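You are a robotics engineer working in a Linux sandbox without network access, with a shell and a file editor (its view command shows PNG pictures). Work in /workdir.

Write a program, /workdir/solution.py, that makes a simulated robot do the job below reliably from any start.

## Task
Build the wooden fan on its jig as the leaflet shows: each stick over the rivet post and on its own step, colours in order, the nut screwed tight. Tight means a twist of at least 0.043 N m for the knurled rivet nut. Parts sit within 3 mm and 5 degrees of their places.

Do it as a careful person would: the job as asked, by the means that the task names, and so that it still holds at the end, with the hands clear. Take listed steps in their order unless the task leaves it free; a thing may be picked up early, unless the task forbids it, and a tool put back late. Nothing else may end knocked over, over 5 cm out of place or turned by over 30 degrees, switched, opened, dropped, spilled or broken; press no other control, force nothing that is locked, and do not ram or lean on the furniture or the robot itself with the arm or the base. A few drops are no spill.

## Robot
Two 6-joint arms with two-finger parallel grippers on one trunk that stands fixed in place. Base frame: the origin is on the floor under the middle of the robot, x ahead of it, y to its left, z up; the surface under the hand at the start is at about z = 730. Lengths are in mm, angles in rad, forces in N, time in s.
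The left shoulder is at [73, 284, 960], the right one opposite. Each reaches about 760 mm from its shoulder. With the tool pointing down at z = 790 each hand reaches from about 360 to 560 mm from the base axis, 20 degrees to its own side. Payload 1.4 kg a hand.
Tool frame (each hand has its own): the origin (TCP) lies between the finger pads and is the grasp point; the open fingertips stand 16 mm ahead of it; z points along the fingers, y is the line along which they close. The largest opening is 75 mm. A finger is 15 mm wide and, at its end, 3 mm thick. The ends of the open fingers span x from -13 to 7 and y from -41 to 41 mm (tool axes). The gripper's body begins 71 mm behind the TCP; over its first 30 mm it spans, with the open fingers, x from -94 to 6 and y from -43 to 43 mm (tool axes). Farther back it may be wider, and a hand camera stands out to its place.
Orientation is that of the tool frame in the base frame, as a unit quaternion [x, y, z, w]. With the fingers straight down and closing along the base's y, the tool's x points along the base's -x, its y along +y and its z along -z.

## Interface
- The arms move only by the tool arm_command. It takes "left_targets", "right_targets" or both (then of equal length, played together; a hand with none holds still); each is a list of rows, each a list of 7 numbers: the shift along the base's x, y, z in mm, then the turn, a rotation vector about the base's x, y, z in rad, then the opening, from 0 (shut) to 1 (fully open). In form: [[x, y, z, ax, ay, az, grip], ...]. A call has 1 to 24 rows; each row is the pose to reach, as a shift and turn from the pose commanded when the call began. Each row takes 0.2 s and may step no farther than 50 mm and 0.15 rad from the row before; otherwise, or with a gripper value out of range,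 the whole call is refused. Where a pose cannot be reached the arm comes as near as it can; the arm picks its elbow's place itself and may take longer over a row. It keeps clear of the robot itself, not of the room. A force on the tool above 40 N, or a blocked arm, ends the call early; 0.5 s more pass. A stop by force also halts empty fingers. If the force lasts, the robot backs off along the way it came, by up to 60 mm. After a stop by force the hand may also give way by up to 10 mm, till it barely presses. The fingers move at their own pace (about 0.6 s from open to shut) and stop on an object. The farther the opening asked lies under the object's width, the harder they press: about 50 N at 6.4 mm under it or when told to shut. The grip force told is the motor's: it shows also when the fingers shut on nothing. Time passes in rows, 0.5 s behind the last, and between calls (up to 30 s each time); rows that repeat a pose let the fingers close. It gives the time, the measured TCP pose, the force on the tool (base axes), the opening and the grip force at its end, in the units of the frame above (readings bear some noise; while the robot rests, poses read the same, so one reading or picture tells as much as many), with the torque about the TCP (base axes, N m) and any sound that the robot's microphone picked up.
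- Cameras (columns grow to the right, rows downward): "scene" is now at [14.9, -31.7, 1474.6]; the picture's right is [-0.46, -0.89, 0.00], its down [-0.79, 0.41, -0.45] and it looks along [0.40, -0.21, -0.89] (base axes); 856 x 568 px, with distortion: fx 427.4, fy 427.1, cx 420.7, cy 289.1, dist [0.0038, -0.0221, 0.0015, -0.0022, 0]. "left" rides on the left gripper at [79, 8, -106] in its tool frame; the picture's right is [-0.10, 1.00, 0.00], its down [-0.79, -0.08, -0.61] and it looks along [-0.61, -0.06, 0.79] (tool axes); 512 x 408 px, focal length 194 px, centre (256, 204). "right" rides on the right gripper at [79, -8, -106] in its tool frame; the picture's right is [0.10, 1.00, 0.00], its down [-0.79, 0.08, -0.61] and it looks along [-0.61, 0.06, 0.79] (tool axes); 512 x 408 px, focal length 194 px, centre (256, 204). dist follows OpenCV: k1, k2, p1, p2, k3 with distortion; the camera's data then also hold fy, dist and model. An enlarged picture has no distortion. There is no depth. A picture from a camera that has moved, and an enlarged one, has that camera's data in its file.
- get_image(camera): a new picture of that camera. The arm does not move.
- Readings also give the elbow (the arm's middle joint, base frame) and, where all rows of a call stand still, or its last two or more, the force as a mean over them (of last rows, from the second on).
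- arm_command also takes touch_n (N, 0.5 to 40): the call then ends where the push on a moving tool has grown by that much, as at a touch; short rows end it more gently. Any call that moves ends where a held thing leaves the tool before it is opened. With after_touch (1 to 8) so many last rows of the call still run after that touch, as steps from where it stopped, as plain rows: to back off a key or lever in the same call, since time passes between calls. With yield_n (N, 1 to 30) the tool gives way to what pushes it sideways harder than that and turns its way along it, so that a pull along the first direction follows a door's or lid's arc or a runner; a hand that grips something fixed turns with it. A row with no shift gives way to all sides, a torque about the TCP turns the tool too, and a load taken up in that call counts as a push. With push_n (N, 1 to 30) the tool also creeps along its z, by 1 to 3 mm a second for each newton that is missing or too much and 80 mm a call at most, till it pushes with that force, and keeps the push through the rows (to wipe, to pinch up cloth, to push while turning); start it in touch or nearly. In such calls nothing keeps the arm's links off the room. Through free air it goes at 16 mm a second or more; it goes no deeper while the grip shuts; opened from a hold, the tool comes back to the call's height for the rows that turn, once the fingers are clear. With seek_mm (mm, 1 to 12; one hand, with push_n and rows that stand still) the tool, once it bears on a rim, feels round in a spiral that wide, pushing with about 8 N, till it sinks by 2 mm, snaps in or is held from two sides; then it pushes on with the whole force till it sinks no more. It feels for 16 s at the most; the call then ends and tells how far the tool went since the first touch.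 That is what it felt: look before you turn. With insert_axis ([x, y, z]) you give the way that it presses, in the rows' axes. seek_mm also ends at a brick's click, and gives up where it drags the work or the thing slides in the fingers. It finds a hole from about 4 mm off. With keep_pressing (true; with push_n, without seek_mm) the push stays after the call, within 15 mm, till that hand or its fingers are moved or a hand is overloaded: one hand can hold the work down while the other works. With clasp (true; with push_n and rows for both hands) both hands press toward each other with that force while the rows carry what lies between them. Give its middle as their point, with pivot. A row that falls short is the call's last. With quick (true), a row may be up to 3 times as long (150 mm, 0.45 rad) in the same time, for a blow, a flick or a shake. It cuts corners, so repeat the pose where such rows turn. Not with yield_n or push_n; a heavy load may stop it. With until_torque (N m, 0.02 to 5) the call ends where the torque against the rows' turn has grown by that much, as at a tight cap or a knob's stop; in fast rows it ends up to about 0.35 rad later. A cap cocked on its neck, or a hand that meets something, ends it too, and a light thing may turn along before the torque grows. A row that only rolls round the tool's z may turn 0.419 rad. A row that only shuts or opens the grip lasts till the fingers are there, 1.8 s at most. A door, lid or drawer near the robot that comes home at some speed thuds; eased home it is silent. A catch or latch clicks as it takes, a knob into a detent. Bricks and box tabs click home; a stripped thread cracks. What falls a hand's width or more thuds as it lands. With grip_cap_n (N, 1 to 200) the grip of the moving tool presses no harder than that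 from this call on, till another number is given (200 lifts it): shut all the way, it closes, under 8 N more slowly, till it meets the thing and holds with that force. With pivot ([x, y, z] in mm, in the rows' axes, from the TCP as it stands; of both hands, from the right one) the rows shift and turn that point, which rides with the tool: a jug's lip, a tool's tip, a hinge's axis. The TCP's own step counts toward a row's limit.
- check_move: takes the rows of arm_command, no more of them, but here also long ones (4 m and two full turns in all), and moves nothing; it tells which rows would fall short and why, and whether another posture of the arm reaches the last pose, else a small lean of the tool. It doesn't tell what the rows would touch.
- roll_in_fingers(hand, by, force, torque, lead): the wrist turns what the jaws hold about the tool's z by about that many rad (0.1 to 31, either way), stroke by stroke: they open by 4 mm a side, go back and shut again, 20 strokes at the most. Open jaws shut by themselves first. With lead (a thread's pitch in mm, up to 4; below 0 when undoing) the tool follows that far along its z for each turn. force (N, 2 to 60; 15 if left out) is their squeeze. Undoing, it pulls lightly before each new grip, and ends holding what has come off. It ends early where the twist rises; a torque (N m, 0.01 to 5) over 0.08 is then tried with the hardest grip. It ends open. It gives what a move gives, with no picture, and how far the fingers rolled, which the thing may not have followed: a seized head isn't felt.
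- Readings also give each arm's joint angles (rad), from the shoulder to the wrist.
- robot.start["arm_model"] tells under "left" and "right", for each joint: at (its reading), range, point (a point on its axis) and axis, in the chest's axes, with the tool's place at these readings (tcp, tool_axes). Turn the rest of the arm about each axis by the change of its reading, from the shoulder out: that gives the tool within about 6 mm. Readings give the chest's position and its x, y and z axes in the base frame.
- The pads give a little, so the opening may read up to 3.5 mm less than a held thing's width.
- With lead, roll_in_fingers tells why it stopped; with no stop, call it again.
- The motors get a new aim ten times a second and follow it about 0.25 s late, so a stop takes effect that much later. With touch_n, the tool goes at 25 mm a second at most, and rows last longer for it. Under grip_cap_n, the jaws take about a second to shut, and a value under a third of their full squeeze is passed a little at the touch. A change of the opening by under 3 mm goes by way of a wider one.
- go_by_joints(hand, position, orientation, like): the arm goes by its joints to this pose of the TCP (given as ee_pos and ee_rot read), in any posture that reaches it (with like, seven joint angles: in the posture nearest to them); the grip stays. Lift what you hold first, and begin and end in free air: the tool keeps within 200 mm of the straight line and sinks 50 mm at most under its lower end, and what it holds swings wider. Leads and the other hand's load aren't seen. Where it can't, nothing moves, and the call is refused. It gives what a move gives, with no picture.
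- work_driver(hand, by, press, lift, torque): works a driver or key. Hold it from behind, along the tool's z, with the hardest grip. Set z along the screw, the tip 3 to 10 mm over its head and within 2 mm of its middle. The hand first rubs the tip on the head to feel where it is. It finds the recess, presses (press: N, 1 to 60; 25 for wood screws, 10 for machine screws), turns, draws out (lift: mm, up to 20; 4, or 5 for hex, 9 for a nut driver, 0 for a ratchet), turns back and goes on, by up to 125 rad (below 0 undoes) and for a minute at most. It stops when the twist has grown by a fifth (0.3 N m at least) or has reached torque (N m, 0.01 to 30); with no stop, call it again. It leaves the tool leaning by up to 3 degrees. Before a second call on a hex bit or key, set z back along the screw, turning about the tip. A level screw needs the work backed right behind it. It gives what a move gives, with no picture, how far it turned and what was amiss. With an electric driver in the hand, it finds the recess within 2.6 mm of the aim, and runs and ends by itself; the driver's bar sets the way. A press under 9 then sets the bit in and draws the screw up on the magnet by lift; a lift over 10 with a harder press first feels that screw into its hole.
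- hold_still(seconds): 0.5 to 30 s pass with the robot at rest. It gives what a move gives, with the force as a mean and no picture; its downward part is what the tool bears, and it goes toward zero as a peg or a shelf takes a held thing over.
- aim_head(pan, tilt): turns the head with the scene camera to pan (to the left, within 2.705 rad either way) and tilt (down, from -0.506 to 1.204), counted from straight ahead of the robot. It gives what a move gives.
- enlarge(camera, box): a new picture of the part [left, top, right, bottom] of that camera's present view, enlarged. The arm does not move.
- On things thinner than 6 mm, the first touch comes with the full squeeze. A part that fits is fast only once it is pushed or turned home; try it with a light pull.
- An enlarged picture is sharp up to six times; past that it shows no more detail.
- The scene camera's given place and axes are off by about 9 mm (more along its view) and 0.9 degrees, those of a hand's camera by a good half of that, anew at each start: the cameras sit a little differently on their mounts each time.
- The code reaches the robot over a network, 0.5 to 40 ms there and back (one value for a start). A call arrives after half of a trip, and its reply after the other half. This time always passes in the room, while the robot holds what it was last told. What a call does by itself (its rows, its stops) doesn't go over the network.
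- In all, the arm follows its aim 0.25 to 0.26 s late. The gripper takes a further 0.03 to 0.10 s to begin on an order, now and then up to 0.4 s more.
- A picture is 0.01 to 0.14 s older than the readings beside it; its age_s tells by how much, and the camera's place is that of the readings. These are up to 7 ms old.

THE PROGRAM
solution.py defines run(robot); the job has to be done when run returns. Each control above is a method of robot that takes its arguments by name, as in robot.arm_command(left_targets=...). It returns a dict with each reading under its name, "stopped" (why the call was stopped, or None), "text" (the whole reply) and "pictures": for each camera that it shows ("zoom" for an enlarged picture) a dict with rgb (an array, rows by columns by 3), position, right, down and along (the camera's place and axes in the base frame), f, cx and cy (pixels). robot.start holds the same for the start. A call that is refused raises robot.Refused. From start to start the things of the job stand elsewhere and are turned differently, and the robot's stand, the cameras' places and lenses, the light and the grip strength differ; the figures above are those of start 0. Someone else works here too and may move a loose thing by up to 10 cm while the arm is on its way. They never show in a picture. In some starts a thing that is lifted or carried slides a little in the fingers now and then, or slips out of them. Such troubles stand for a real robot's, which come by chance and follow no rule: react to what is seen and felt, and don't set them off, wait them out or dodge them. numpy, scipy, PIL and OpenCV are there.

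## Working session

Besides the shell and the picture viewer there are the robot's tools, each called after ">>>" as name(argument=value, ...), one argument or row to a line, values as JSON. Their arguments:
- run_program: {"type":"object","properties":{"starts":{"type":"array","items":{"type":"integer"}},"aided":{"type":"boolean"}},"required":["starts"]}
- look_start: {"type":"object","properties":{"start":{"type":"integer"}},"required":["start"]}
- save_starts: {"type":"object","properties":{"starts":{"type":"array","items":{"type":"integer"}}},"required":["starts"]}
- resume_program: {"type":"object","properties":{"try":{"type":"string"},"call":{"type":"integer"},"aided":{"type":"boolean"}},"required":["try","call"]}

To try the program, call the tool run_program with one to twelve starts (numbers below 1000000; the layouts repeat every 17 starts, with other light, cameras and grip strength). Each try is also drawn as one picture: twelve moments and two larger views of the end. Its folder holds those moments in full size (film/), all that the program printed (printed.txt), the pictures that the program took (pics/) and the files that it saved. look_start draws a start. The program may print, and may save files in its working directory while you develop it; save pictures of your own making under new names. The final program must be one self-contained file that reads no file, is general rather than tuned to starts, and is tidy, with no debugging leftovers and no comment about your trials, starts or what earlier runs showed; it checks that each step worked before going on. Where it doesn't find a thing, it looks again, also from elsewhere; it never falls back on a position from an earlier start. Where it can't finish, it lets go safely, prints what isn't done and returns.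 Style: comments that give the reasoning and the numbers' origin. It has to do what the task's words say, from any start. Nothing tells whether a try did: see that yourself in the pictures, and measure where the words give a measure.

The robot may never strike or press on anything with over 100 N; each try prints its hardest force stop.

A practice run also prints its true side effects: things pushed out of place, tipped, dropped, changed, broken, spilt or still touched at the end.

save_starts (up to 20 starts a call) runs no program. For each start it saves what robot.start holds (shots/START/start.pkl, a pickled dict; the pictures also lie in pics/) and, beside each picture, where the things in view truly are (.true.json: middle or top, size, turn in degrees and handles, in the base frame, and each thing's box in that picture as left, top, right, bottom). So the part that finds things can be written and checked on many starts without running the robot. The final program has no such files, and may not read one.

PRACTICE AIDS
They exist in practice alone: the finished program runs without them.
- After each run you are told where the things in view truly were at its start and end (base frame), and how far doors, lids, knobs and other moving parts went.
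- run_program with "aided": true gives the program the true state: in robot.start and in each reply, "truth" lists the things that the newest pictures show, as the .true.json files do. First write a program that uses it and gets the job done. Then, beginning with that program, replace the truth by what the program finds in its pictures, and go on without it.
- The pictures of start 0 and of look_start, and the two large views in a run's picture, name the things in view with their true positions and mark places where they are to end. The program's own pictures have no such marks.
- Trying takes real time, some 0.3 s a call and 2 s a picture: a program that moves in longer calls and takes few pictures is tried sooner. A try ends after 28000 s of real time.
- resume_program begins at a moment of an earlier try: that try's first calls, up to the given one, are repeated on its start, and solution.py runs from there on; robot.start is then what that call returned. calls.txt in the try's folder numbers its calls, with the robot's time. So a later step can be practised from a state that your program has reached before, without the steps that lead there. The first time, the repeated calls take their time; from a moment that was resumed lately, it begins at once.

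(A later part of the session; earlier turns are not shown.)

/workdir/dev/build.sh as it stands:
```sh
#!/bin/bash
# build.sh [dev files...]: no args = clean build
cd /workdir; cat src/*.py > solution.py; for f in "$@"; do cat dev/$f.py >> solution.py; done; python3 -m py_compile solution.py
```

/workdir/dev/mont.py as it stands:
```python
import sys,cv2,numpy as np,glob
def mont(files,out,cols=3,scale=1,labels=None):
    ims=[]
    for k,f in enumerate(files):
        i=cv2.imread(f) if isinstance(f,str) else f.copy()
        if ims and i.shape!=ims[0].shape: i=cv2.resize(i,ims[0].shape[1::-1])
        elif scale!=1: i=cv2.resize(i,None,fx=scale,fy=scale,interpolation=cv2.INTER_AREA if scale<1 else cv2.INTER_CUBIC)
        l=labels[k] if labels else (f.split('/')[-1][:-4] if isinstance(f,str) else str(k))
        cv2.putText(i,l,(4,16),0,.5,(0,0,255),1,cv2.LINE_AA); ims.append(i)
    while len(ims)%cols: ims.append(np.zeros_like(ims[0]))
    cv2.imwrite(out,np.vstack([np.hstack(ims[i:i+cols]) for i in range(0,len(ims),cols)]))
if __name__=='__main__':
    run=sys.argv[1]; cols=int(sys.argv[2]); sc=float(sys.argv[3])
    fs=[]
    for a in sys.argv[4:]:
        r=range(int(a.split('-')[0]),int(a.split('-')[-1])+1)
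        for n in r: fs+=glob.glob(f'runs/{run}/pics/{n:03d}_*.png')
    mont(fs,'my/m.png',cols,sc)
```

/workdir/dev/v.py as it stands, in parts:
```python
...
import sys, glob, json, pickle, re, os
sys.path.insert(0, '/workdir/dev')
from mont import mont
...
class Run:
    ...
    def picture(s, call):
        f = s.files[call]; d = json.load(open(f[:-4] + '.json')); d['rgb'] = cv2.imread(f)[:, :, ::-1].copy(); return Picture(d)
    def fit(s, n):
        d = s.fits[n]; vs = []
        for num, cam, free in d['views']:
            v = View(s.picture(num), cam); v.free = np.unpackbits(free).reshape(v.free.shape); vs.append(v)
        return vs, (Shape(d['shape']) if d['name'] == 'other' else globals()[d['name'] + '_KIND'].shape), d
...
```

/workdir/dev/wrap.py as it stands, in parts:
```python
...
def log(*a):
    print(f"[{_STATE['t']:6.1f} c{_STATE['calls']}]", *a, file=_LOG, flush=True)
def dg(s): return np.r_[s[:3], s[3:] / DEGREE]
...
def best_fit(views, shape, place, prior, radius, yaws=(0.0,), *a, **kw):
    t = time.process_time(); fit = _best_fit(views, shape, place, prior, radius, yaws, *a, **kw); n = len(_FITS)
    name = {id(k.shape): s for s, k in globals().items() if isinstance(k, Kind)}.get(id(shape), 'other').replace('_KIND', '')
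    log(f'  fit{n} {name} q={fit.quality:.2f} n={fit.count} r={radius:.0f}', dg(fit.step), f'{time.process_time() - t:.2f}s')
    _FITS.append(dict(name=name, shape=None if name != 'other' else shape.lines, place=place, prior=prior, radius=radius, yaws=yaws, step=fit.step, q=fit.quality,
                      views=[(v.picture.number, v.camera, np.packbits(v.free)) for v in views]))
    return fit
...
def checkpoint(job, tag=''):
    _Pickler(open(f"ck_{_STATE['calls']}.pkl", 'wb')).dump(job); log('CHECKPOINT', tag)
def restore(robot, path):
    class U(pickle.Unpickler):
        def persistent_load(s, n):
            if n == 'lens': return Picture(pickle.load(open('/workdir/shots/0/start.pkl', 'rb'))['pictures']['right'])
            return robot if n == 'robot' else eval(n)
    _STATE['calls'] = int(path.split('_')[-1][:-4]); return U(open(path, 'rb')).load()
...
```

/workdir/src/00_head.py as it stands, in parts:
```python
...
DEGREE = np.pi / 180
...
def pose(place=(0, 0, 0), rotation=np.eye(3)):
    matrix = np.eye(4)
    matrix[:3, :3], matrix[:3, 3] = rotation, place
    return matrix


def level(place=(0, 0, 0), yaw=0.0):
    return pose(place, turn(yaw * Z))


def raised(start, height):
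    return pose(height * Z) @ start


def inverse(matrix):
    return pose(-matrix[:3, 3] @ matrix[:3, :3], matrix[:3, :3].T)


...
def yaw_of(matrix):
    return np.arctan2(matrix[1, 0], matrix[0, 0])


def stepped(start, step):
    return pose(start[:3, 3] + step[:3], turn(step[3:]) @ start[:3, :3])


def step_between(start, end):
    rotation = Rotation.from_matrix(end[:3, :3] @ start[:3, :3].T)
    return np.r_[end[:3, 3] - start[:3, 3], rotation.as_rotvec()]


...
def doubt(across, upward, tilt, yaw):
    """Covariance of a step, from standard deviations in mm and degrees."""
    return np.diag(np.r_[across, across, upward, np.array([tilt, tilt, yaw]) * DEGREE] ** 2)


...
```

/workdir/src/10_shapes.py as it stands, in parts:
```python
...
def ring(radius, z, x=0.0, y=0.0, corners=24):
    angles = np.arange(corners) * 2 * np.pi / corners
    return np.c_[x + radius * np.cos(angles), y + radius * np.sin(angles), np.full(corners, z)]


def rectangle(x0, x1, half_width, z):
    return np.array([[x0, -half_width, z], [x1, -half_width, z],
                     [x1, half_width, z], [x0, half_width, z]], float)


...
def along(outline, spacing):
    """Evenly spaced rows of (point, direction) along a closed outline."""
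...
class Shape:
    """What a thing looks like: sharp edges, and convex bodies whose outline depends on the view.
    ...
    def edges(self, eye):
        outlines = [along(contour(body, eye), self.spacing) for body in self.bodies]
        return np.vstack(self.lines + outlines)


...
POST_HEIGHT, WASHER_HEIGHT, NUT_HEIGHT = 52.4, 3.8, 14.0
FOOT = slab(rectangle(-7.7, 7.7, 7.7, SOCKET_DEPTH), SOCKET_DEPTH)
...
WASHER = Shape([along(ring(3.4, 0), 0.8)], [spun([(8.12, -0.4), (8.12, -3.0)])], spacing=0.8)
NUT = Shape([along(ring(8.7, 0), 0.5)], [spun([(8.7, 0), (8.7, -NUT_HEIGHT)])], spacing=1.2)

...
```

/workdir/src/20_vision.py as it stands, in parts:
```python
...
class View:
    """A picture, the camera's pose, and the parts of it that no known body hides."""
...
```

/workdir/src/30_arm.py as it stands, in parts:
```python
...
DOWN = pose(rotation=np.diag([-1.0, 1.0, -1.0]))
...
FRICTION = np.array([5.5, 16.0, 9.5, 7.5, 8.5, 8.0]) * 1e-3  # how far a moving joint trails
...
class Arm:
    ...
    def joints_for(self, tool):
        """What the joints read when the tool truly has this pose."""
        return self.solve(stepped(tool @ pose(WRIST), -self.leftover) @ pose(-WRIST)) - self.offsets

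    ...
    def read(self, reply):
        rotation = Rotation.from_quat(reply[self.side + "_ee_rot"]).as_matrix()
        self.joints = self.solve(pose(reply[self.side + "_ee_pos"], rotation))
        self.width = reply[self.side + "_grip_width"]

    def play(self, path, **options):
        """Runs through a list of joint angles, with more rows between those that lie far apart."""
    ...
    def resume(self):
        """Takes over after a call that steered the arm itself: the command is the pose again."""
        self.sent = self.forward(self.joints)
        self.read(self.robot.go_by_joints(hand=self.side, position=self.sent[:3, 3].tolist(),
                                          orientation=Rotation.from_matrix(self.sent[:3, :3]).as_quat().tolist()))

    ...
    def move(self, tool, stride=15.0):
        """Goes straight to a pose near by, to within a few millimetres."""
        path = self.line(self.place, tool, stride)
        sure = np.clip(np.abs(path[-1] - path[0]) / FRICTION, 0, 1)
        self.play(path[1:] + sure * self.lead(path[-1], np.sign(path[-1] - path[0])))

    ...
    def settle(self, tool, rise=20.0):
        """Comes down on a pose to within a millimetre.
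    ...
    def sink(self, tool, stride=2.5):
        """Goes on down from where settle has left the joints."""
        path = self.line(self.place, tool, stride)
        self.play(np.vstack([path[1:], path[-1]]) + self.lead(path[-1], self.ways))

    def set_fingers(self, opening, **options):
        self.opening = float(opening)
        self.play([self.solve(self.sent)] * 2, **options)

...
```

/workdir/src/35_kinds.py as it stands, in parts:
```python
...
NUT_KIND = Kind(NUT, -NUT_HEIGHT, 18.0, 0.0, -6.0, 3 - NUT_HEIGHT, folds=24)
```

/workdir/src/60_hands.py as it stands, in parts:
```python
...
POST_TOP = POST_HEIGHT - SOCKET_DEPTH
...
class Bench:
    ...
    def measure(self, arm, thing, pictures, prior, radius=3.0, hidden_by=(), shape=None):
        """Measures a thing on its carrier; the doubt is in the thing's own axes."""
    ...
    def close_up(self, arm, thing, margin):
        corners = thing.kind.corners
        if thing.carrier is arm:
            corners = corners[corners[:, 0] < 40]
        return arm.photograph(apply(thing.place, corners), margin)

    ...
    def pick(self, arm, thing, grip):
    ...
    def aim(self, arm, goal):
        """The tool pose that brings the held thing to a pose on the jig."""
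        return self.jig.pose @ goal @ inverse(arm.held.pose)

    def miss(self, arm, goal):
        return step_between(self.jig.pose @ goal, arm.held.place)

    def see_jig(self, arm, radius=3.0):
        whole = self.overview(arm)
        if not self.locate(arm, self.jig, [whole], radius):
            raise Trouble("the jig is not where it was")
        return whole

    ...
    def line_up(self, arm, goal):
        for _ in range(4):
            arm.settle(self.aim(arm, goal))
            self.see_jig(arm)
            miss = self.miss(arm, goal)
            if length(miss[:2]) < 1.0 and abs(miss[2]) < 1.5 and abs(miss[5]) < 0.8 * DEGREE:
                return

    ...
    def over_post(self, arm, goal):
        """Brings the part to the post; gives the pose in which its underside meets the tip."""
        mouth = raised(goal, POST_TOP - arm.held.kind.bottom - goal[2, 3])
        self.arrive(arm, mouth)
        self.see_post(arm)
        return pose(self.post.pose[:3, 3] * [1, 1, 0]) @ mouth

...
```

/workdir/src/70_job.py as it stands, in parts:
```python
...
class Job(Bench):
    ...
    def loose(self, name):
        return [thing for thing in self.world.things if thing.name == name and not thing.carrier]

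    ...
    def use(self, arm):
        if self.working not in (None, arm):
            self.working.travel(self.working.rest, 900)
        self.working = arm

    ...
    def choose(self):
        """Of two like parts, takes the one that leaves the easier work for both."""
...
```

View /workdir/my/m.png

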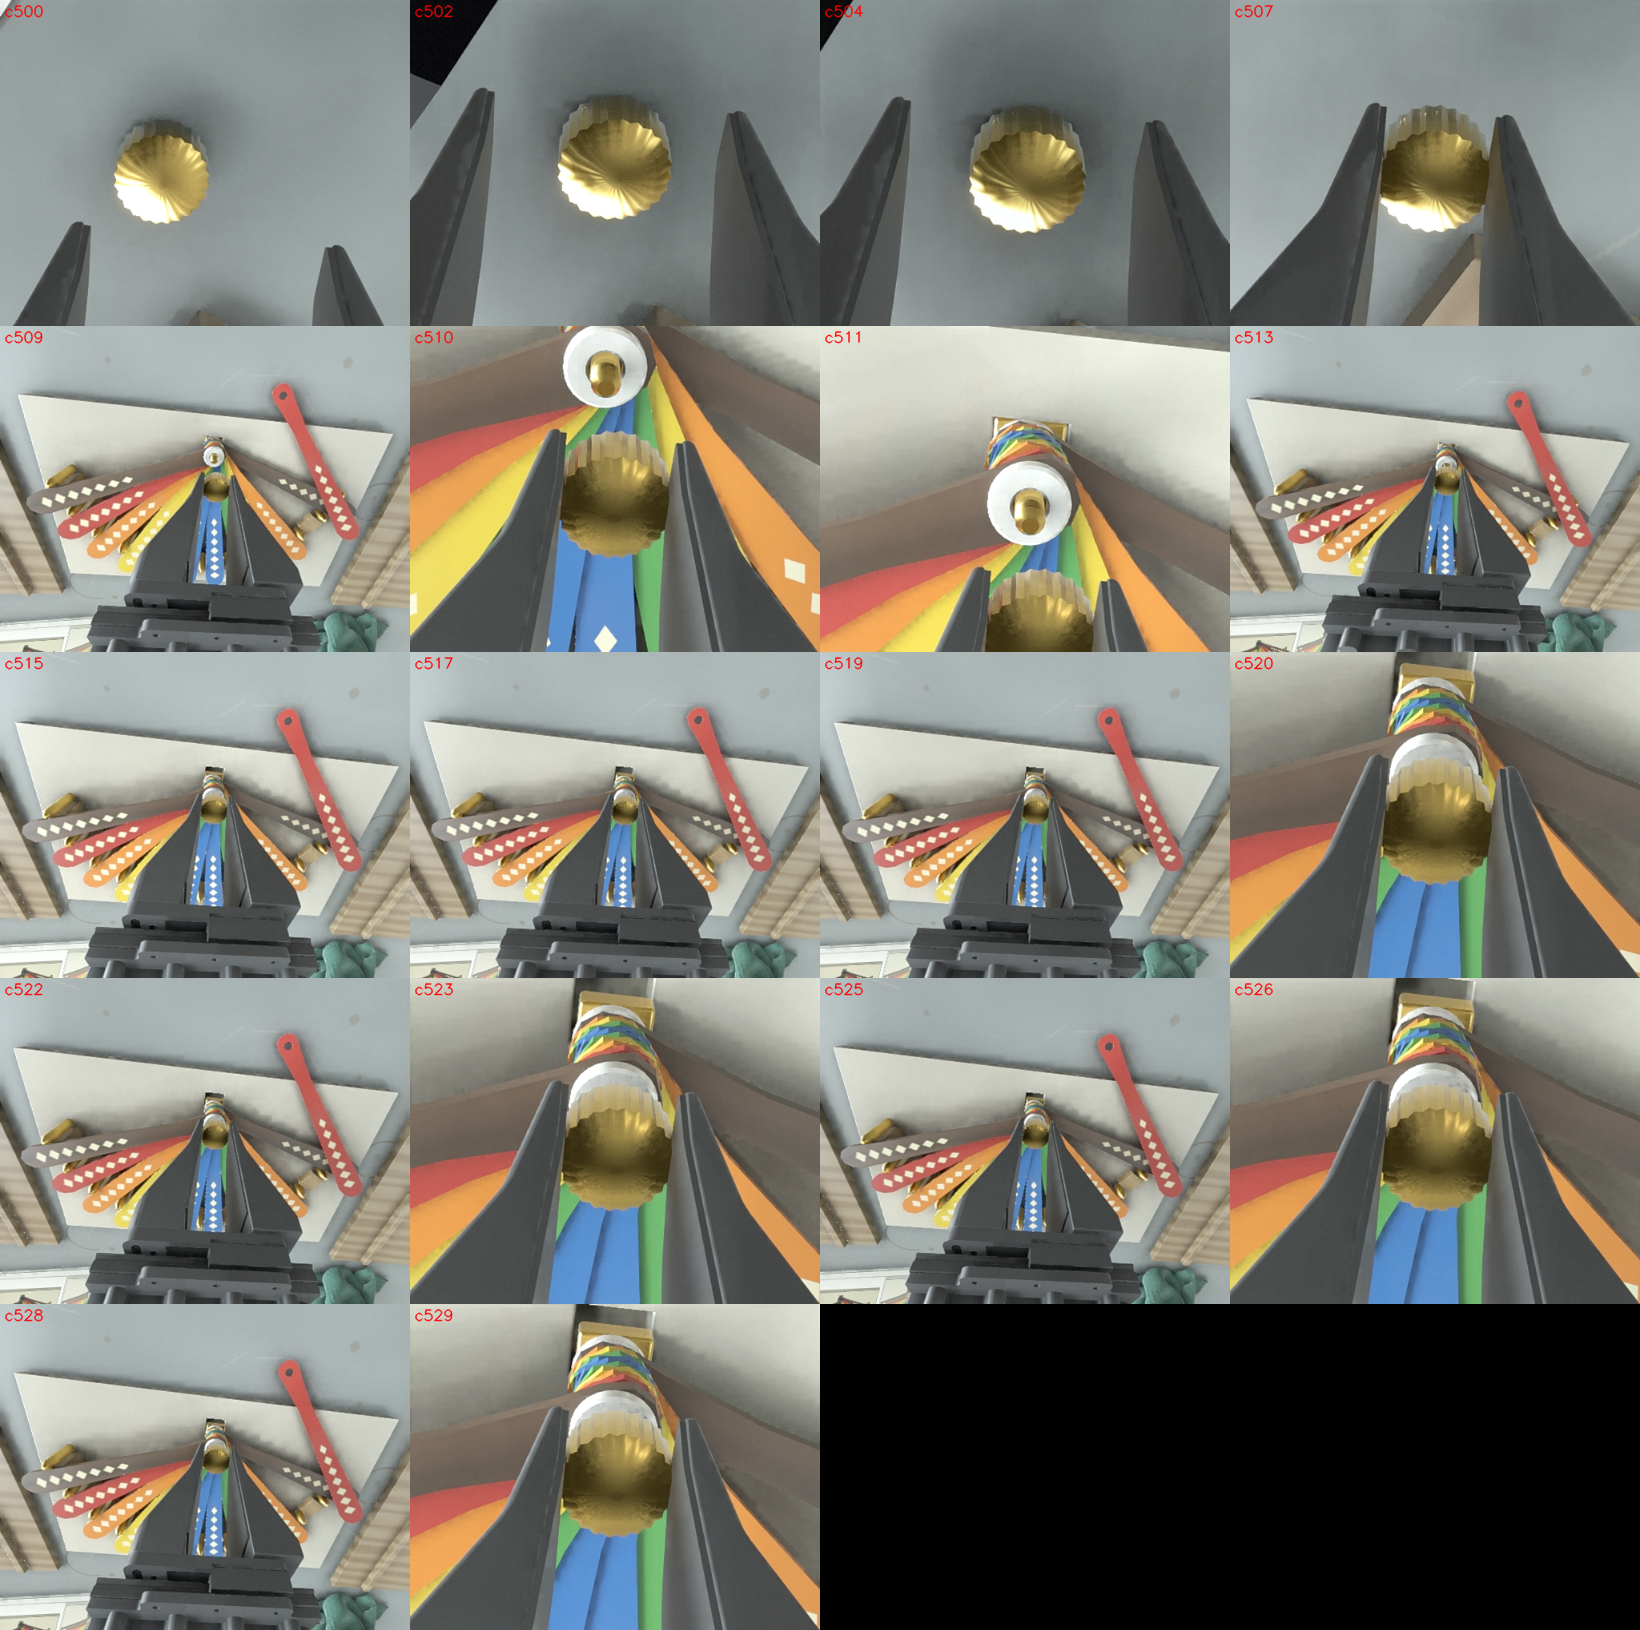

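```bash
cd /workdir && cat > my/n1.py <<'E'
import sys; sys.path.insert(0,'/workdir/dev')
from v import *
r=Run('019_start0')
# jig-relative camera from the jig fit, nut fitted with several radii in the close-up that followed
for nf,call in ((9,520),(10,523),(11,526),(12,529)):
    vs,sh,d=r.fit(nf); J=stepped(d['place'],d['step']); cam=inverse(J)@vs[0].camera
    v=View(r.picture(call),cam)
    for R in (8.7,9.0,9.3):
        S=Shape([along(ring(R,0),0.5)[np.abs(along(ring(R,0),0.5)[:,1])<7.5]])
        f=best_fit([v],S,pose([2,0,68]),doubt(4,4,.1,.1),5); print(call,R,f.pose[:3,3],round(f.quality,2),end=' | ')
    e=Shape(bodies=[FOOT]).edges(v.eye); S=Shape([along(rectangle(-7.7,7.7,7.7,8),.5)]); S=Shape([S.lines[0][S.lines[0][:,0]<-4]])
    f=best_fit([v],S,pose([3,0,0]),doubt(3,.01,.1,1),3); print('foot',f.pose[:3,3],round(f.quality,2))
E
python3 my/n1.py
```

```text
520 8.7 [-0.96 -0.17 71.19] 0.95 | 520 9.0 [ 1.45  0.13 66.82] 0.96 | 520 9.3 [ 3.64  0.47 62.78] 0.97 | foot [ 1.53  0.25 -0.  ] 0.96
523 8.7 [-1.54  0.23 71.19] 0.93 | 523 9.0 [ 0.74  0.54 67.  ] 0.97 | 523 9.3 [ 3.    0.86 62.85] 0.96 | foot [ 1.28  0.54 -0.  ] 0.96
526 8.7 [-2.09 -0.16 71.26] 0.96 | 526 9.0 [ 0.1   0.17 67.2 ] 0.94 | 526 9.3 [ 2.47  0.52 62.84] 0.94 | foot [ 1.01  0.29 -0.  ] 0.98
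529 8.7 [-3.12 -0.27 71.65] 0.99 | 529 9.0 [-0.9   0.06 67.51] 1.0 | 529 9.3 [ 1.33  0.4  63.35] 0.99 | foot [0.61 0.19 0.  ] 0.98
```

```bash
cd /workdir && sed -i 's/ring(8.7, 0), 0.5)\], \[spun(\[(8.7, 0), (8.7, -NUT_HEIGHT)\])\]/ring(9.0, 0), 0.5)], [spun([(9.0, 0), (9.0, -NUT_HEIGHT)])]/' src/10_shapes.py && grep -n "^NUT" src/10_shapes.py && cat > dev/x6.py <<'E'

def wrench(A): l = _STATE['last']; return np.array(l[A.side + '_wrist_force']), np.array(l[A.side + '_torque'])
def main(robot):
    job = restore(robot, '/workdir/runs/017_start0/ck_498.pkl')
    name, goals = job.to_do[0]; nut = job.loose('nut')[0]
    cost, thing, A, grip, goal, direct = job.choose()
    job.use(A); job.pick(A, nut, grip)
    mouth = job.over_post(A, goal)
    job.line_up(A, raised(mouth, 5)); job.close_up(A, nut, 14); checkpoint(job)
    for d in (-1, 2, 5):
        A.sink(job.aim(A, raised(mouth, -d)), 1.2); job.see_jig(A); job.miss(A, mouth); log(*wrench(A))
    job.close_up(A, nut, 14); checkpoint(job)
    for k in range(1, 4):
        A.move(job.aim(A, raised(mouth, -3) @ level(yaw=-k * .4)), 15); job.see_jig(A); job.miss(A, mouth); log(*wrench(A))
    job.close_up(A, nut, 14); checkpoint(job)
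E
dev/build.sh wrap x6
```

```text
104:NUT = Shape([along(ring(9.0, 0), 0.5)], [spun([(9.0, 0), (9.0, -NUT_HEIGHT)])], spacing=1.2)
```

>>> resume_program(
  try="017_start0",
  call=498,
)

```text
start 0: the program ran to its end; ended at 915 s after 29 calls; force stops 0; side effects: fn nut is still touched; picture: runs/020_start0/film.png
truly, at the start (base frame, mm): fan jig middle [395.0, -225.0, 755.0], turned -90.0 degrees; rivet post middle [223.0, -229.0, 756.0], turned 2.0 degrees; pearl washer middle [255.0, 130.0, 750.0], turned -90.0 degrees; pearl washer middle [272.0, -588.0, 750.0], turned -86.0 degrees; fan guard stick middle [443.0, -520.0, 750.0], turned -86.0 degrees; red fan stick middle [347.0, 74.0, 749.0], turned -90.0 degrees; orange fan stick middle [318.0, -529.0, 749.0], turned -86.0 degrees; yellow fan stick middle [473.0, 74.0, 749.0], turned -90.0 degrees; green fan stick middle [527.0, -513.0, 749.0], turned -86.0 degrees; blue fan stick middle [389.0, 74.0, 749.0], turned -90.0 degrees; blue fan stick middle [360.0, -526.0, 749.0], turned -86.0 degrees; green fan stick middle [515.0, 74.0, 749.0], turned -90.0 degrees; yellow fan stick middle [485.0, -517.0, 749.0], turned -86.0 degrees; orange fan stick middle [305.0, 74.0, 749.0], turned -90.0 degrees; red fan stick middle [401.0, -523.0, 749.0], turned -86.0 degrees; fan guard stick middle [431.0, 74.0, 750.0], turned -90.0 degrees
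truly, at the end (base frame, mm): fan jig middle [395.0, -225.0, 755.0], turned -90.0 degrees; rivet post middle [317.0, -225.0, 760.0], turned -2.0 degrees; pearl washer middle [317.0, -226.0, 744.0], turned -54.0 degrees; pearl washer middle [317.0, -225.0, 774.0], turned -32.0 degrees; fan guard stick middle [346.0, -150.0, 748.0], turned 69.0 degrees; red fan stick middle [331.0, -121.0, 751.0], turned 39.0 degrees; orange fan stick middle [375.0, -281.0, 767.0], turned -44.0 degrees; yellow fan stick middle [386.0, -267.0, 765.0], turned -31.0 degrees; green fan stick middle [393.0, -251.0, 763.0], turned -19.0 degrees; blue fan stick middle [397.0, -217.0, 758.0], turned 6.0 degrees; blue fan stick middle [397.0, -234.0, 761.0], turned -6.0 degrees; green fan stick middle [393.0, -199.0, 756.0], turned 19.0 degrees; yellow fan stick middle [386.0, -183.0, 754.0], turned 31.0 degrees; orange fan stick middle [375.0, -169.0, 752.0], turned 44.0 degrees; red fan stick middle [362.0, -292.0, 770.0], turned -56.0 degrees; fan guard stick middle [346.0, -300.0, 772.0], turned -69.0 degrees
```

```bash
cd /workdir; grep -v learn runs/020_start0/log.txt | cut -c1-150 | tail -42; python3 dev/v.py 020_start0 4 0.7 c512-540
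```

```text
[   0.0 c498] PLAN 1 1.1 nut [ 207. -411.  744.] right [  4.19   7.25 -59.9 ] [ 0.   0.  50.9] 60 True
[   0.0 c498] pick right nut 
[ 889.1 c500]   fit0 NUT q=0.92 n=182 r=18 [-8.62 -4.07  2.34 -0.49  0.47 -0.95] 0.08s
[ 892.6 c501]   settle miss(read) [-2.69  1.61 -0.89  0.08  0.    0.02] dq [-3.72 -2.53 12.47 -8.76  0.46  4.12] [ 1  1  1 -1  1  1]
[ 892.6 c502]   fit1 NUT q=0.90 n=182 r=7 [-1.58  0.12 -0.71  0.04  0.15 -0.58] 0.05s
[ 896.2 c503]   settle miss(read) [-0.43  0.76 -0.39  0.3   0.2   0.09] dq [ 0.6   4.91 -2.28  3.54  1.06  1.13] [ 1  1  1 -1  1  1]
[ 896.2 c504]   fit2 NUT q=0.90 n=182 r=5 [-0.07 -0.32 -0.12 -0.05 -0.02 -0.4 ] 0.04s
[ 897.4 c505]   fingers 0 -> 17.4 50.0
[ 898.3 c506] arrive right 
[ 902.0 c508]   fit3 JIG q=0.95 n=132 r=17 [-2.48 -0.33 -0.95 -0.07  0.24 -0.01] 0.05s
[ 902.0 c509]   fit4 NUT q=0.84 n=163 r=3 [ 0.43 -0.23 -0.56  0.21  0.07 -0.17] 0.05s
[ 902.0 c509]   in hand [ -0.04  -0.23   6.01   4.09  -7.71 -59.25]
[ 902.0 c510]   fit5 other q=1.00 n=31 r=2 [-0.51 -0.08  0.    0.   -0.01  0.  ] 0.03s
[ 902.0 c510]   post True [-0.51 -0.09 -8.  ]
[ 905.6 c511]   settle miss(read) [-0.32  0.54  0.24 -0.08 -0.18  0.14] dq [ 3.36 -3.46  3.12 -2.35 -2.   -1.21] [ 1  1  1 -1  1  1]
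[ 905.6 c512]   fit6 JIG q=0.94 n=122 r=7 [-0.33  0.57 -0.26  0.04  0.03 -0.  ] 0.04s
[ 905.6 c512]   MISS [-0.22 -0.05  0.44 -0.14 -0.17  0.14]
[ 905.6 c513] CHECKPOINT 
[ 907.2 c514]   sink miss(read) [-1.33 -0.22 -0.07 -0.14  0.06  0.26] F [-0.8, 0.0, 1.4]
[ 907.2 c515]   fit7 JIG q=0.93 n=120 r=6 [-0.24  0.13  0.12  0.01  0.04  0.03] 0.03s
[ 907.2 c515]   MISS [-1.18 -0.37  0.79 -0.15  0.02  0.23]
[ 907.2 c515] [-0.8  0.   1.4] [-0.03 -0.04 -0.02]
[ 908.6 c516]   sink miss(read) [-0.88 -0.36  1.58 -0.15  0.02  0.23] F [-1.4, -0.4, 3.5]
[ 908.6 c517]   fit8 JIG q=0.94 n=119 r=6 [ 0.22 -0.06 -0.33 -0.04 -0.   -0.02] 0.03s
[ 908.6 c517]   MISS [-1.11 -0.35 -0.1  -0.11  0.03  0.25]
[ 908.6 c517] [-1.4 -0.4  3.5] [-0.05 -0.01 -0.03]
[ 910.4 c518]   sink miss(read) [-0.81  0.03  4.49 -0.11 -0.09  0.25] F [-1.3, -0.4, 4.7]
[ 910.4 c519]   fit9 JIG q=0.93 n=118 r=6 [ 0.55  0.3  -0.42 -0.   -0.1  -0.01] 0.03s
[ 910.4 c519]   MISS [-1.25 -0.27 -0.1  -0.11  0.01  0.26]
[ 910.4 c519] [-1.3 -0.4  4.7] [-0.01 -0.08  0.  ]
[ 910.4 c520] CHECKPOINT 
[ 911.8 c522]   fit10 JIG q=0.93 n=140 r=8 [ 1.11 -2.28  0.35 -0.08 -0.21 -0.65] 0.04s
[ 911.8 c522]   MISS [ -1.11   0.54  -0.1    0.04   0.34 -21.13]
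[ 911.8 c522] [3.3 0.  4. ] [-0.03 -0.02  0.05]
[ 913.2 c524]   fit11 JIG q=0.94 n=144 r=8 [ 0.51 -0.96  0.44 -0.07  0.08  0.02] 0.04s
[ 913.2 c524]   MISS [ -1.1    1.37  -0.23   0.21   0.16 -44.83]
[ 913.2 c524] [2.7 0.3 1.3] [-0.06  0.02  0.03]
[ 914.6 c526]   fit12 JIG q=0.94 n=110 r=8 [ 1.   -0.99  0.18 -0.04 -0.09 -0.32] 0.04s
[ 914.6 c526]   MISS [ -0.63   1.52  -0.37   0.67   0.28 -67.53]
[ 914.6 c526] [ 2.  -0.3  2.4] [-0.08 -0.01  0.08]
[ 914.6 c527] CHECKPOINT 
```

```bash
cd /workdir && tail -3 runs/020_start0/calls.txt; cat > dev/x6.py <<'E'

def wrench(A): l = _STATE['last']; return np.array(l[A.side + '_wrist_force']), np.array(l[A.side + '_torque'])
def look(job, A, nut):
    job.see_jig(A); ok = job.measure(A, nut, [job.close_up(A, nut, 14)], doubt(.4, 3, .1, .1), 3)
    log('NUT', ok, nut.pose[:3, 3], 'hand', dg(step_between(nut.place, A.place))[:3], yaw_of(A.place @ DOWN) / DEGREE)
def main(robot):
    job = restore(robot, '/workdir/runs/020_start0/ck_527.pkl')
    A = job.arms[1]; nut = A.held; top = level([0, 0, POST_TOP + NUT_HEIGHT])
    A.set_fingers(28); A.held = None; nut.pose, nut.carrier = top, job.jig
    grip = NUT_KIND.grip(0, 0, 0)
    A.move(raised(A.place, 20)); A.settle(nut.place @ grip); look(job, A, nut); checkpoint(job)
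    for by in (6.3, 6.3):
        r = A.robot.roll_in_fingers(hand=A.side, by=by, force=8, lead=1.0, torque=0.06); A.read(r); log('joints', A.joints, r['right_grip_width'])
        A.resume(); A.opening = A.width
        look(job, A, nut); checkpoint(job)
        A.settle(nut.place @ grip); look(job, A, nut)
E
dev/build.sh wrap x6
```

```text
525 914.6 s arm_command
526 914.6 s enlarge
527 914.6 s enlarge
```

>>> resume_program(
  try="020_start0",
  call=527,
)

```text
start 0: the program ran to its end; ended at 982 s after 19 calls; force stops 0; side effects: none; picture: runs/021_start0/film.png
truly, at the start (base frame, mm): fan jig middle [395.0, -225.0, 755.0], turned -90.0 degrees; rivet post middle [223.0, -229.0, 756.0], turned 2.0 degrees; pearl washer middle [255.0, 130.0, 750.0], turned -90.0 degrees; pearl washer middle [272.0, -588.0, 750.0], turned -86.0 degrees; fan guard stick middle [443.0, -520.0, 750.0], turned -86.0 degrees; red fan stick middle [347.0, 74.0, 749.0], turned -90.0 degrees; orange fan stick middle [318.0, -529.0, 749.0], turned -86.0 degrees; yellow fan stick middle [473.0, 74.0, 749.0], turned -90.0 degrees; green fan stick middle [527.0, -513.0, 749.0], turned -86.0 degrees; blue fan stick middle [389.0, 74.0, 749.0], turned -90.0 degrees; blue fan stick middle [360.0, -526.0, 749.0], turned -86.0 degrees; green fan stick middle [515.0, 74.0, 749.0], turned -90.0 degrees; yellow fan stick middle [485.0, -517.0, 749.0], turned -86.0 degrees; orange fan stick middle [305.0, 74.0, 749.0], turned -90.0 degrees; red fan stick middle [401.0, -523.0, 749.0], turned -86.0 degrees; fan guard stick middle [431.0, 74.0, 750.0], turned -90.0 degrees
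truly, at the end (base frame, mm): fan jig middle [395.0, -225.0, 755.0], turned -90.0 degrees; rivet post middle [317.0, -225.0, 760.0], turned -1.0 degrees; pearl washer middle [317.0, -226.0, 744.0], turned -52.0 degrees; pearl washer middle [317.0, -225.0, 774.0], turned -33.0 degrees; fan guard stick middle [346.0, -150.0, 748.0], turned 69.0 degrees; red fan stick middle [331.0, -121.0, 751.0], turned 38.0 degrees; orange fan stick middle [375.0, -280.0, 767.0], turned -44.0 degrees; yellow fan stick middle [386.0, -266.0, 765.0], turned -31.0 degrees; green fan stick middle [393.0, -251.0, 763.0], turned -19.0 degrees; blue fan stick middle [397.0, -216.0, 758.0], turned 6.0 degrees; blue fan stick middle [397.0, -234.0, 761.0], turned -6.0 degrees; green fan stick middle [393.0, -199.0, 756.0], turned 19.0 degrees; yellow fan stick middle [386.0, -183.0, 754.0], turned 31.0 degrees; orange fan stick middle [375.0, -169.0, 752.0], turned 44.0 degrees; red fan stick middle [362.0, -292.0, 770.0], turned -56.0 degrees; fan guard stick middle [346.0, -300.0, 772.0], turned -69.0 degrees
```

```bash
cd /workdir; grep -v learn runs/021_start0/log.txt | cut -c1-420 | tail -42; python3 dev/v.py 021_start0 4 0.7 c528-560
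```

```text
[ 915.8 c528]   fingers 28 -> 28.6 0.1
[ 921.8 c530]   settle miss(read) [-0.52  0.34 -0.31 -0.18  0.21  0.  ] dq [ 2.64  3.14 -2.22  3.46 -2.1  -2.62] [ 1  1  1 -1  1  1]
[ 921.8 c531]   fit0 JIG q=0.89 n=157 r=10 [-1.56  2.74 -0.91  0.15  0.04  0.47] 0.04s
[ 921.8 c532]   fit1 NUT q=0.71 n=165 r=3 [-0.77 -0.27 -2.03 -0.   -0.02  0.  ] 0.05s
[ 921.8 c532] NUT True [-0.76 -0.3  56.37] hand [ 2.19 -2.76  7.76] -2.3193713004763565
[ 921.8 c532] CHECKPOINT 
[ 933.6 c533] CALL roll_in_fingers {'hand': 'right', 'by': 6.3, 'force': 8, 'lead': 1.0, 'torque': 0.06} fingers rolled: 0.122 | strokes: 2 | stopped: the twist at the wrist rose to the torque asked for
[ 933.6 c533] joints [ 0.23  0.35  1.93 -2.3  -0.   -0.34] 28.1
[ 934.4 c534] CALL go_by_joints {'hand': 'right', 'position': [317.1000000000001, -223.99999999999997, 802.7], 'orientation': [0.05502182047858762, 0.9983959425023713, 0.0030011902079229848, 0.013005157567666223]} 
[ 934.4 c535]   fit2 JIG q=0.93 n=139 r=7 [ 0.32 -0.86  0.36 -0.05  0.06 -0.19] 0.03s
[ 934.4 c536]   fit3 NUT q=0.83 n=182 r=3 [-0.93  0.17  0.43  0.   -0.02  0.  ] 0.05s
[ 934.4 c536] NUT True [-1.69 -0.16 56.8 ] hand [ 2.5  -1.33  6.33] -11.954764989128373
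[ 934.4 c536] CHECKPOINT 
[ 938.2 c537]   settle miss(read) [ 0.12 -0.42  1.29  0.1   0.14 -0.08] dq [-2.85 -1.65 -3.69  7.27  2.24  1.54] [ 1  1  1 -1  1  1]
[ 938.2 c538]   fit4 JIG q=0.95 n=142 r=7 [-0.54  1.24 -0.38  0.17  0.05  0.24] 0.03s
[ 938.2 c539]   fit5 NUT q=0.87 n=182 r=3 [-0.49 -0.22  0.45 -0.   -0.01  0.  ] 0.05s
[ 938.2 c539] NUT True [-2.18 -0.39 57.26] hand [ 1.26 -1.2   6.18] -1.8716306614403702
[ 976.1 c540] CALL roll_in_fingers {'hand': 'right', 'by': 6.3, 'force': 8, 'lead': 1.0, 'torque': 0.06} fingers rolled: 2.077 | strokes: 4 | stopped: the twist at the wrist rose to the torque asked for
[ 976.1 c540] joints [ 0.41  0.35  1.94 -2.3  -0.01  0.71] 73.3
[ 976.9 c541] CALL go_by_joints {'hand': 'right', 'position': [319.1, -221.29999999999995, 801.3999999999999], 'orientation': [-0.528813097599161, 0.8487000375457238, -0.006997526811331063, 0.003998586749332164]} 
[ 976.9 c542]   fit6 JIG q=0.89 n=62 r=10 [-1.49 -2.73  0.28  0.16  0.14 -0.23] 0.03s
[ 976.9 c543]   fit7 NUT q=0.82 n=182 r=3 [ 1.16 -0.18  1.14 -0.01  0.   -0.01] 0.04s
[ 976.9 c543] NUT True [-1.01 -0.54 58.4 ] hand [1.53 1.99 2.32] 58.61477617559112
[ 976.9 c543] CHECKPOINT 
[ 982.1 c544]   settle miss(read) [-1.57 -0.21  0.95  0.03  0.15  0.09] dq [ 0.15 -5.18  3.27  4.33  1.08  1.35] [ 1  1  1 -1  1  1]
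[ 982.1 c545]   fit8 JIG q=0.95 n=119 r=10 [ 0.21  1.97 -0.89  0.13  0.02  0.12] 0.03s
[ 982.1 c546]   fit9 NUT q=0.80 n=182 r=3 [-0.84  0.99 -1.29  0.01 -0.01 -0.01] 0.04s
[ 982.1 c546] NUT True [-1.87  0.43 57.11] hand [-1.37 -3.55  8.23] -1.573438913511184
```

View /workdir/my/m.png

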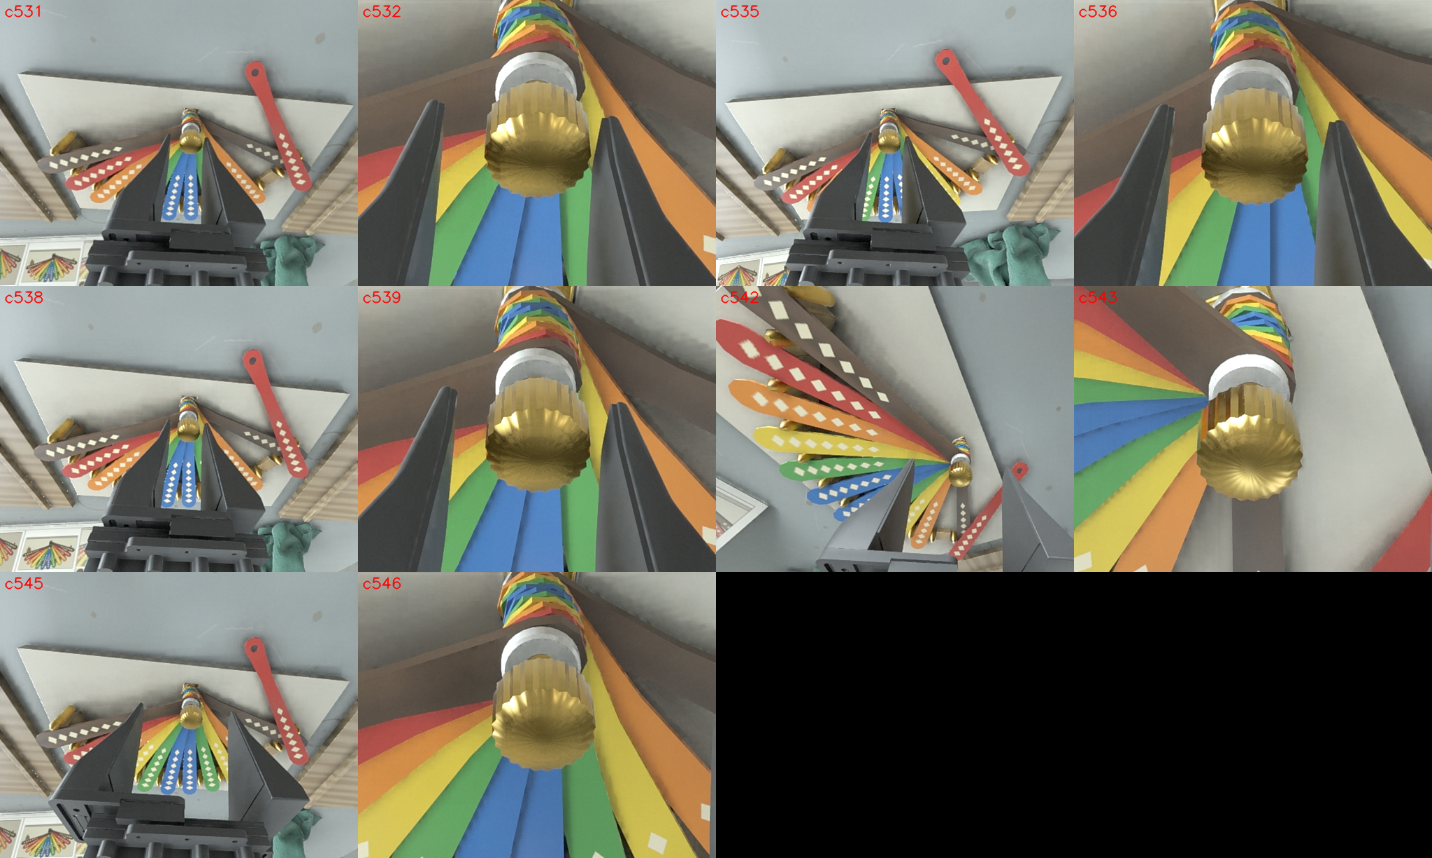

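```bash
cd /workdir && cat > dev/x6.py <<'E'

def wrench(A): l = _STATE['last']; return np.array(l[A.side + '_wrist_force']), np.array(l[A.side + '_torque'])
def look(job, A, nut):
    job.see_jig(A); nut.pose[:2, 3] = 0; ok = job.measure(A, nut, [job.close_up(A, nut, 14)], doubt(.4, 3, .1, .1), 3)
    log('NUT', ok, nut.pose[:3, 3], 'hand', dg(step_between(nut.place, A.place))[:3], yaw_of(A.place @ DOWN) / DEGREE)
def swing(A, centre, grip, a, b, **kw):
    path = np.array([A.joints_for(centre @ level(yaw=y) @ grip) for y in np.linspace(a, b, int(abs(b - a) / .11) + 2)])
    path = path + FRICTION * np.clip(np.gradient(path, axis=0) / .002, -1, 1)
    A.play(path[1:], **kw)
def main(robot):
    job = restore(robot, '/workdir/runs/020_start0/ck_527.pkl')
    A = job.arms[1]; nut = A.held; top = level([0, 0, POST_TOP + NUT_HEIGHT])
    A.set_fingers(28); A.held = None; nut.pose, nut.carrier = top, job.jig
    grip = NUT_KIND.grip(0, 0, 0); a, b = 85 * DEGREE, -65 * DEGREE
    A.move(raised(A.place, 20)); A.settle(nut.place @ grip); look(job, A, nut)
    for k in range(10):
        c = job.jig.pose @ level(nut.pose[2, 3] * Z)
        swing(A, c, grip, 0, a); m = step_between(c, A.place)[:3]
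        A.set_fingers(0, grip_cap_n=8); w0 = wrench(A); log('start', m, step_between(c, A.place)[:3], *w0)
        swing(A, raised(c, -1.5), grip, a, b); log('end', step_between(c, A.place)[:3], *wrench(A), A.width)
        A.set_fingers(28, grip_cap_n=200); swing(A, c, grip, b, 0); look(job, A, nut); checkpoint(job)
E
dev/build.sh wrap x6
```

```text
(no output)
```

>>> resume_program(
  try="020_start0",
  call=527,
)

```text
start 0: the program ran to its end; ended at 1078 s after 85 calls; force stops 0; side effects: none; picture: runs/022_start0/film.png
truly, at the start (base frame, mm): fan jig middle [395.0, -225.0, 755.0], turned -90.0 degrees; rivet post middle [223.0, -229.0, 756.0], turned 2.0 degrees; pearl washer middle [255.0, 130.0, 750.0], turned -90.0 degrees; pearl washer middle [272.0, -588.0, 750.0], turned -86.0 degrees; fan guard stick middle [443.0, -520.0, 750.0], turned -86.0 degrees; red fan stick middle [347.0, 74.0, 749.0], turned -90.0 degrees; orange fan stick middle [318.0, -529.0, 749.0], turned -86.0 degrees; yellow fan stick middle [473.0, 74.0, 749.0], turned -90.0 degrees; green fan stick middle [527.0, -513.0, 749.0], turned -86.0 degrees; blue fan stick middle [389.0, 74.0, 749.0], turned -90.0 degrees; blue fan stick middle [360.0, -526.0, 749.0], turned -86.0 degrees; green fan stick middle [515.0, 74.0, 749.0], turned -90.0 degrees; yellow fan stick middle [485.0, -517.0, 749.0], turned -86.0 degrees; orange fan stick middle [305.0, 74.0, 749.0], turned -90.0 degrees; red fan stick middle [401.0, -523.0, 749.0], turned -86.0 degrees; fan guard stick middle [431.0, 74.0, 750.0], turned -90.0 degrees
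truly, at the end (base frame, mm): fan jig middle [395.0, -225.0, 755.0], turned -90.0 degrees; rivet post middle [317.0, -225.0, 760.0], turned -2.0 degrees; pearl washer middle [317.0, -226.0, 744.0], turned -56.0 degrees; pearl washer middle [317.0, -225.0, 774.0], turned -33.0 degrees; fan guard stick middle [346.0, -149.0, 748.0], turned 69.0 degrees; red fan stick middle [330.0, -121.0, 750.0], turned 38.0 degrees; orange fan stick middle [375.0, -281.0, 767.0], turned -44.0 degrees; yellow fan stick middle [385.0, -267.0, 765.0], turned -31.0 degrees; green fan stick middle [393.0, -251.0, 763.0], turned -19.0 degrees; blue fan stick middle [397.0, -216.0, 758.0], turned 6.0 degrees; blue fan stick middle [397.0, -234.0, 761.0], turned -6.0 degrees; green fan stick middle [393.0, -199.0, 756.0], turned 19.0 degrees; yellow fan stick middle [386.0, -183.0, 754.0], turned 31.0 degrees; orange fan stick middle [375.0, -169.0, 752.0], turned 44.0 degrees; red fan stick middle [362.0, -291.0, 770.0], turned -56.0 degrees; fan guard stick middle [346.0, -300.0, 772.0], turned -69.0 degrees
```

```bash
cd /workdir; grep -v -e learn -e fit -e CHECK -e "fingers 28" runs/022_start0/log.txt | cut -c1-200 | tail -52; python3 dev/v.py 022_start0 6 0.55 $(grep "fit.*NUT" runs/022_start0/log.txt | sed 's/.* \(c[0-9]*\)\].*/\1/')
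```

```text
[ 921.8 c530]   settle miss(read) [-0.41  0.65 -0.08  0.17  0.22 -0.12] dq [ 0.05  2.04 -1.7   2.63  3.79 -2.11] [ 1  1  1 -1  1  1]
[ 921.8 c532] NUT True [-0.82 -0.   55.95] hand [ 2.24 -2.41  8.5 ] -2.4553580923230967
[ 927.0 c534]   fingers 0 -> 16.9 7.5
[ 927.0 c534] start [-1.02 -0.68  4.58] [-0.12 -0.28  4.4 ] [ 2.4  1.  -0.2] [-0.01  0.   -0.01]
[ 933.1 c536] end [ 1.36 -1.41  3.42] [2.3 1.8 1.1] [0.03 0.06 0.07] 16.9
[ 937.2 c540] NUT True [-0.88  0.25 55.6 ] hand [-0.67 -0.08  4.05] -3.0255490370417504
[ 942.8 c542]   fingers 0 -> 17.9 10.9
[ 942.8 c542] start [-2.55 -0.58  3.75] [-0.84 -0.3   3.26] [2.2 0.3 0.4] [ 0.02  0.03 -0.01]
[ 948.9 c544] end [ 1.35 -0.39  3.16] [2.  0.2 0.1] [0.01 0.   0.04] 17.7
[ 953.0 c548] NUT True [-0.94  0.2  55.45] hand [ 0.06 -0.15  4.53] -2.8481107043836063
[ 958.6 c550]   fingers 0 -> 18.2 10.4
[ 958.6 c550] start [ 0.47 -0.75  4.65] [ 0.58 -0.35  4.28] [ 2.4  0.5 -0.8] [-0.06  0.   -0.02]
[ 964.7 c552] end [ 2.19 -1.26  3.86] [ 1.9 -0.4  0.6] [-0.03  0.02  0.05] 18.2
[ 968.5 c556] NUT True [-1.1   0.09 54.94] hand [-1.23  0.23  4.81] -2.74409914931167
[ 973.9 c558]   fingers 0 -> 17.4 11.4
[ 973.9 c558] start [-0.7  -1.65  5.35] [-0.88 -0.97  4.49] [ 1.1 -0.6 -0.1] [-0.02 -0.01 -0.04]
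[ 979.9 c560] end [ 1.77 -0.39  3.46] [ 2.4 -1.1  1.5] [0.03 0.01 0.04] 17.2
[ 984.0 c564] NUT True [-0.8   0.26 54.24] hand [-0.3   0.    5.03] -2.9148253849900043
[ 989.7 c566]   fingers 0 -> 17.7 10.6
[ 989.7 c566] start [-1.98  0.6   3.38] [-0.58  0.67  3.21] [2.6 0.3 0.1] [ 0.    0.05 -0.02]
[ 995.7 c568] end [ 2.57 -2.    3.02] [2.2 0.8 0.2] [-0.04 -0.03  0.04] 16.9
[ 999.8 c572] NUT True [-0.99  0.21 54.  ] hand [-0.9  -0.64  4.29] -2.8604633765314453
[1005.4 c574]   fingers 0 -> 17.9 9.7
[1005.4 c574] start [-2.35 -1.34  3.69] [-1.04 -0.84  3.92] [ 2.3  0.9 -0.2] [-0.01  0.03 -0.01]
[1011.6 c576] end [ 1.32 -1.04  3.3 ] [ 2.3  0.8 -0.1] [0.04 0.07 0.02] 17.2
[1015.6 c580] NUT True [-0.57  0.34 53.04] hand [-0.57 -1.51  4.47] -2.8296395330153086
[1021.3 c582]   fingers 0 -> 17.9 10.6
[1021.3 c582] start [-2.23  0.11  4.14] [-0.53  0.4   4.04] [ 3.1 -0.9 -0.6] [ 0.01  0.01 -0.01]
[1027.4 c584] end [ 1.95 -1.    3.6 ] [ 2.1  0.4 -0.2] [-0.02 -0.03  0.03] 17.7
[1031.2 c588] NUT True [-0.82 -0.22 53.16] hand [-1.56 -1.63  2.98] -2.8248164085494576
[1036.9 c590]   fingers 0 -> 18.2 10.1
[1036.9 c590] start [-1.59 -0.49  4.55] [-0.69 -0.59  4.39] [1.6 0.4 0.3] [-0.01  0.03  0.  ]
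[1043.0 c592] end [ 1.89 -1.13  3.9 ] [ 2.1 -0.5  0.1] [-0.04  0.01  0.01] 18.2
[1047.0 c596] NUT True [-1.16  0.32 52.85] hand [ 0.18 -0.37  4.79] -2.8906212577760666
[1052.2 c598]   fingers 0 -> 17.2 9.5
[1052.2 c598] start [-2.37 -1.66  5.25] [-0.36 -1.28  5.04] [2.5 0.1 0.2] [ 0.02 -0.01 -0.02]
[1058.3 c600] end [ 1.35 -0.85  4.39] [1.8 0.2 2. ] [-0.01 -0.01  0.02] 17.2
[1062.1 c604] NUT True [-0.82  0.22 52.03] hand [0.18 0.2  5.34] -2.6944805242362406
[1067.8 c606]   fingers 0 -> 17.9 10.1
[1067.8 c606] start [-1.52  0.44  5.26] [-0.33  0.64  5.12] [ 2.1 -0.7  0.5] [-0.01  0.03  0.  ]
[1073.9 c608] end [ 2.08 -1.31  4.53] [1.8 0.6 1.7] [ 0.    0.04 -0.02] 17.2
[1077.9 c612] NUT True [-0.5   0.08 51.46] hand [ 0.6  -0.68  4.46] -2.574599241128926
```

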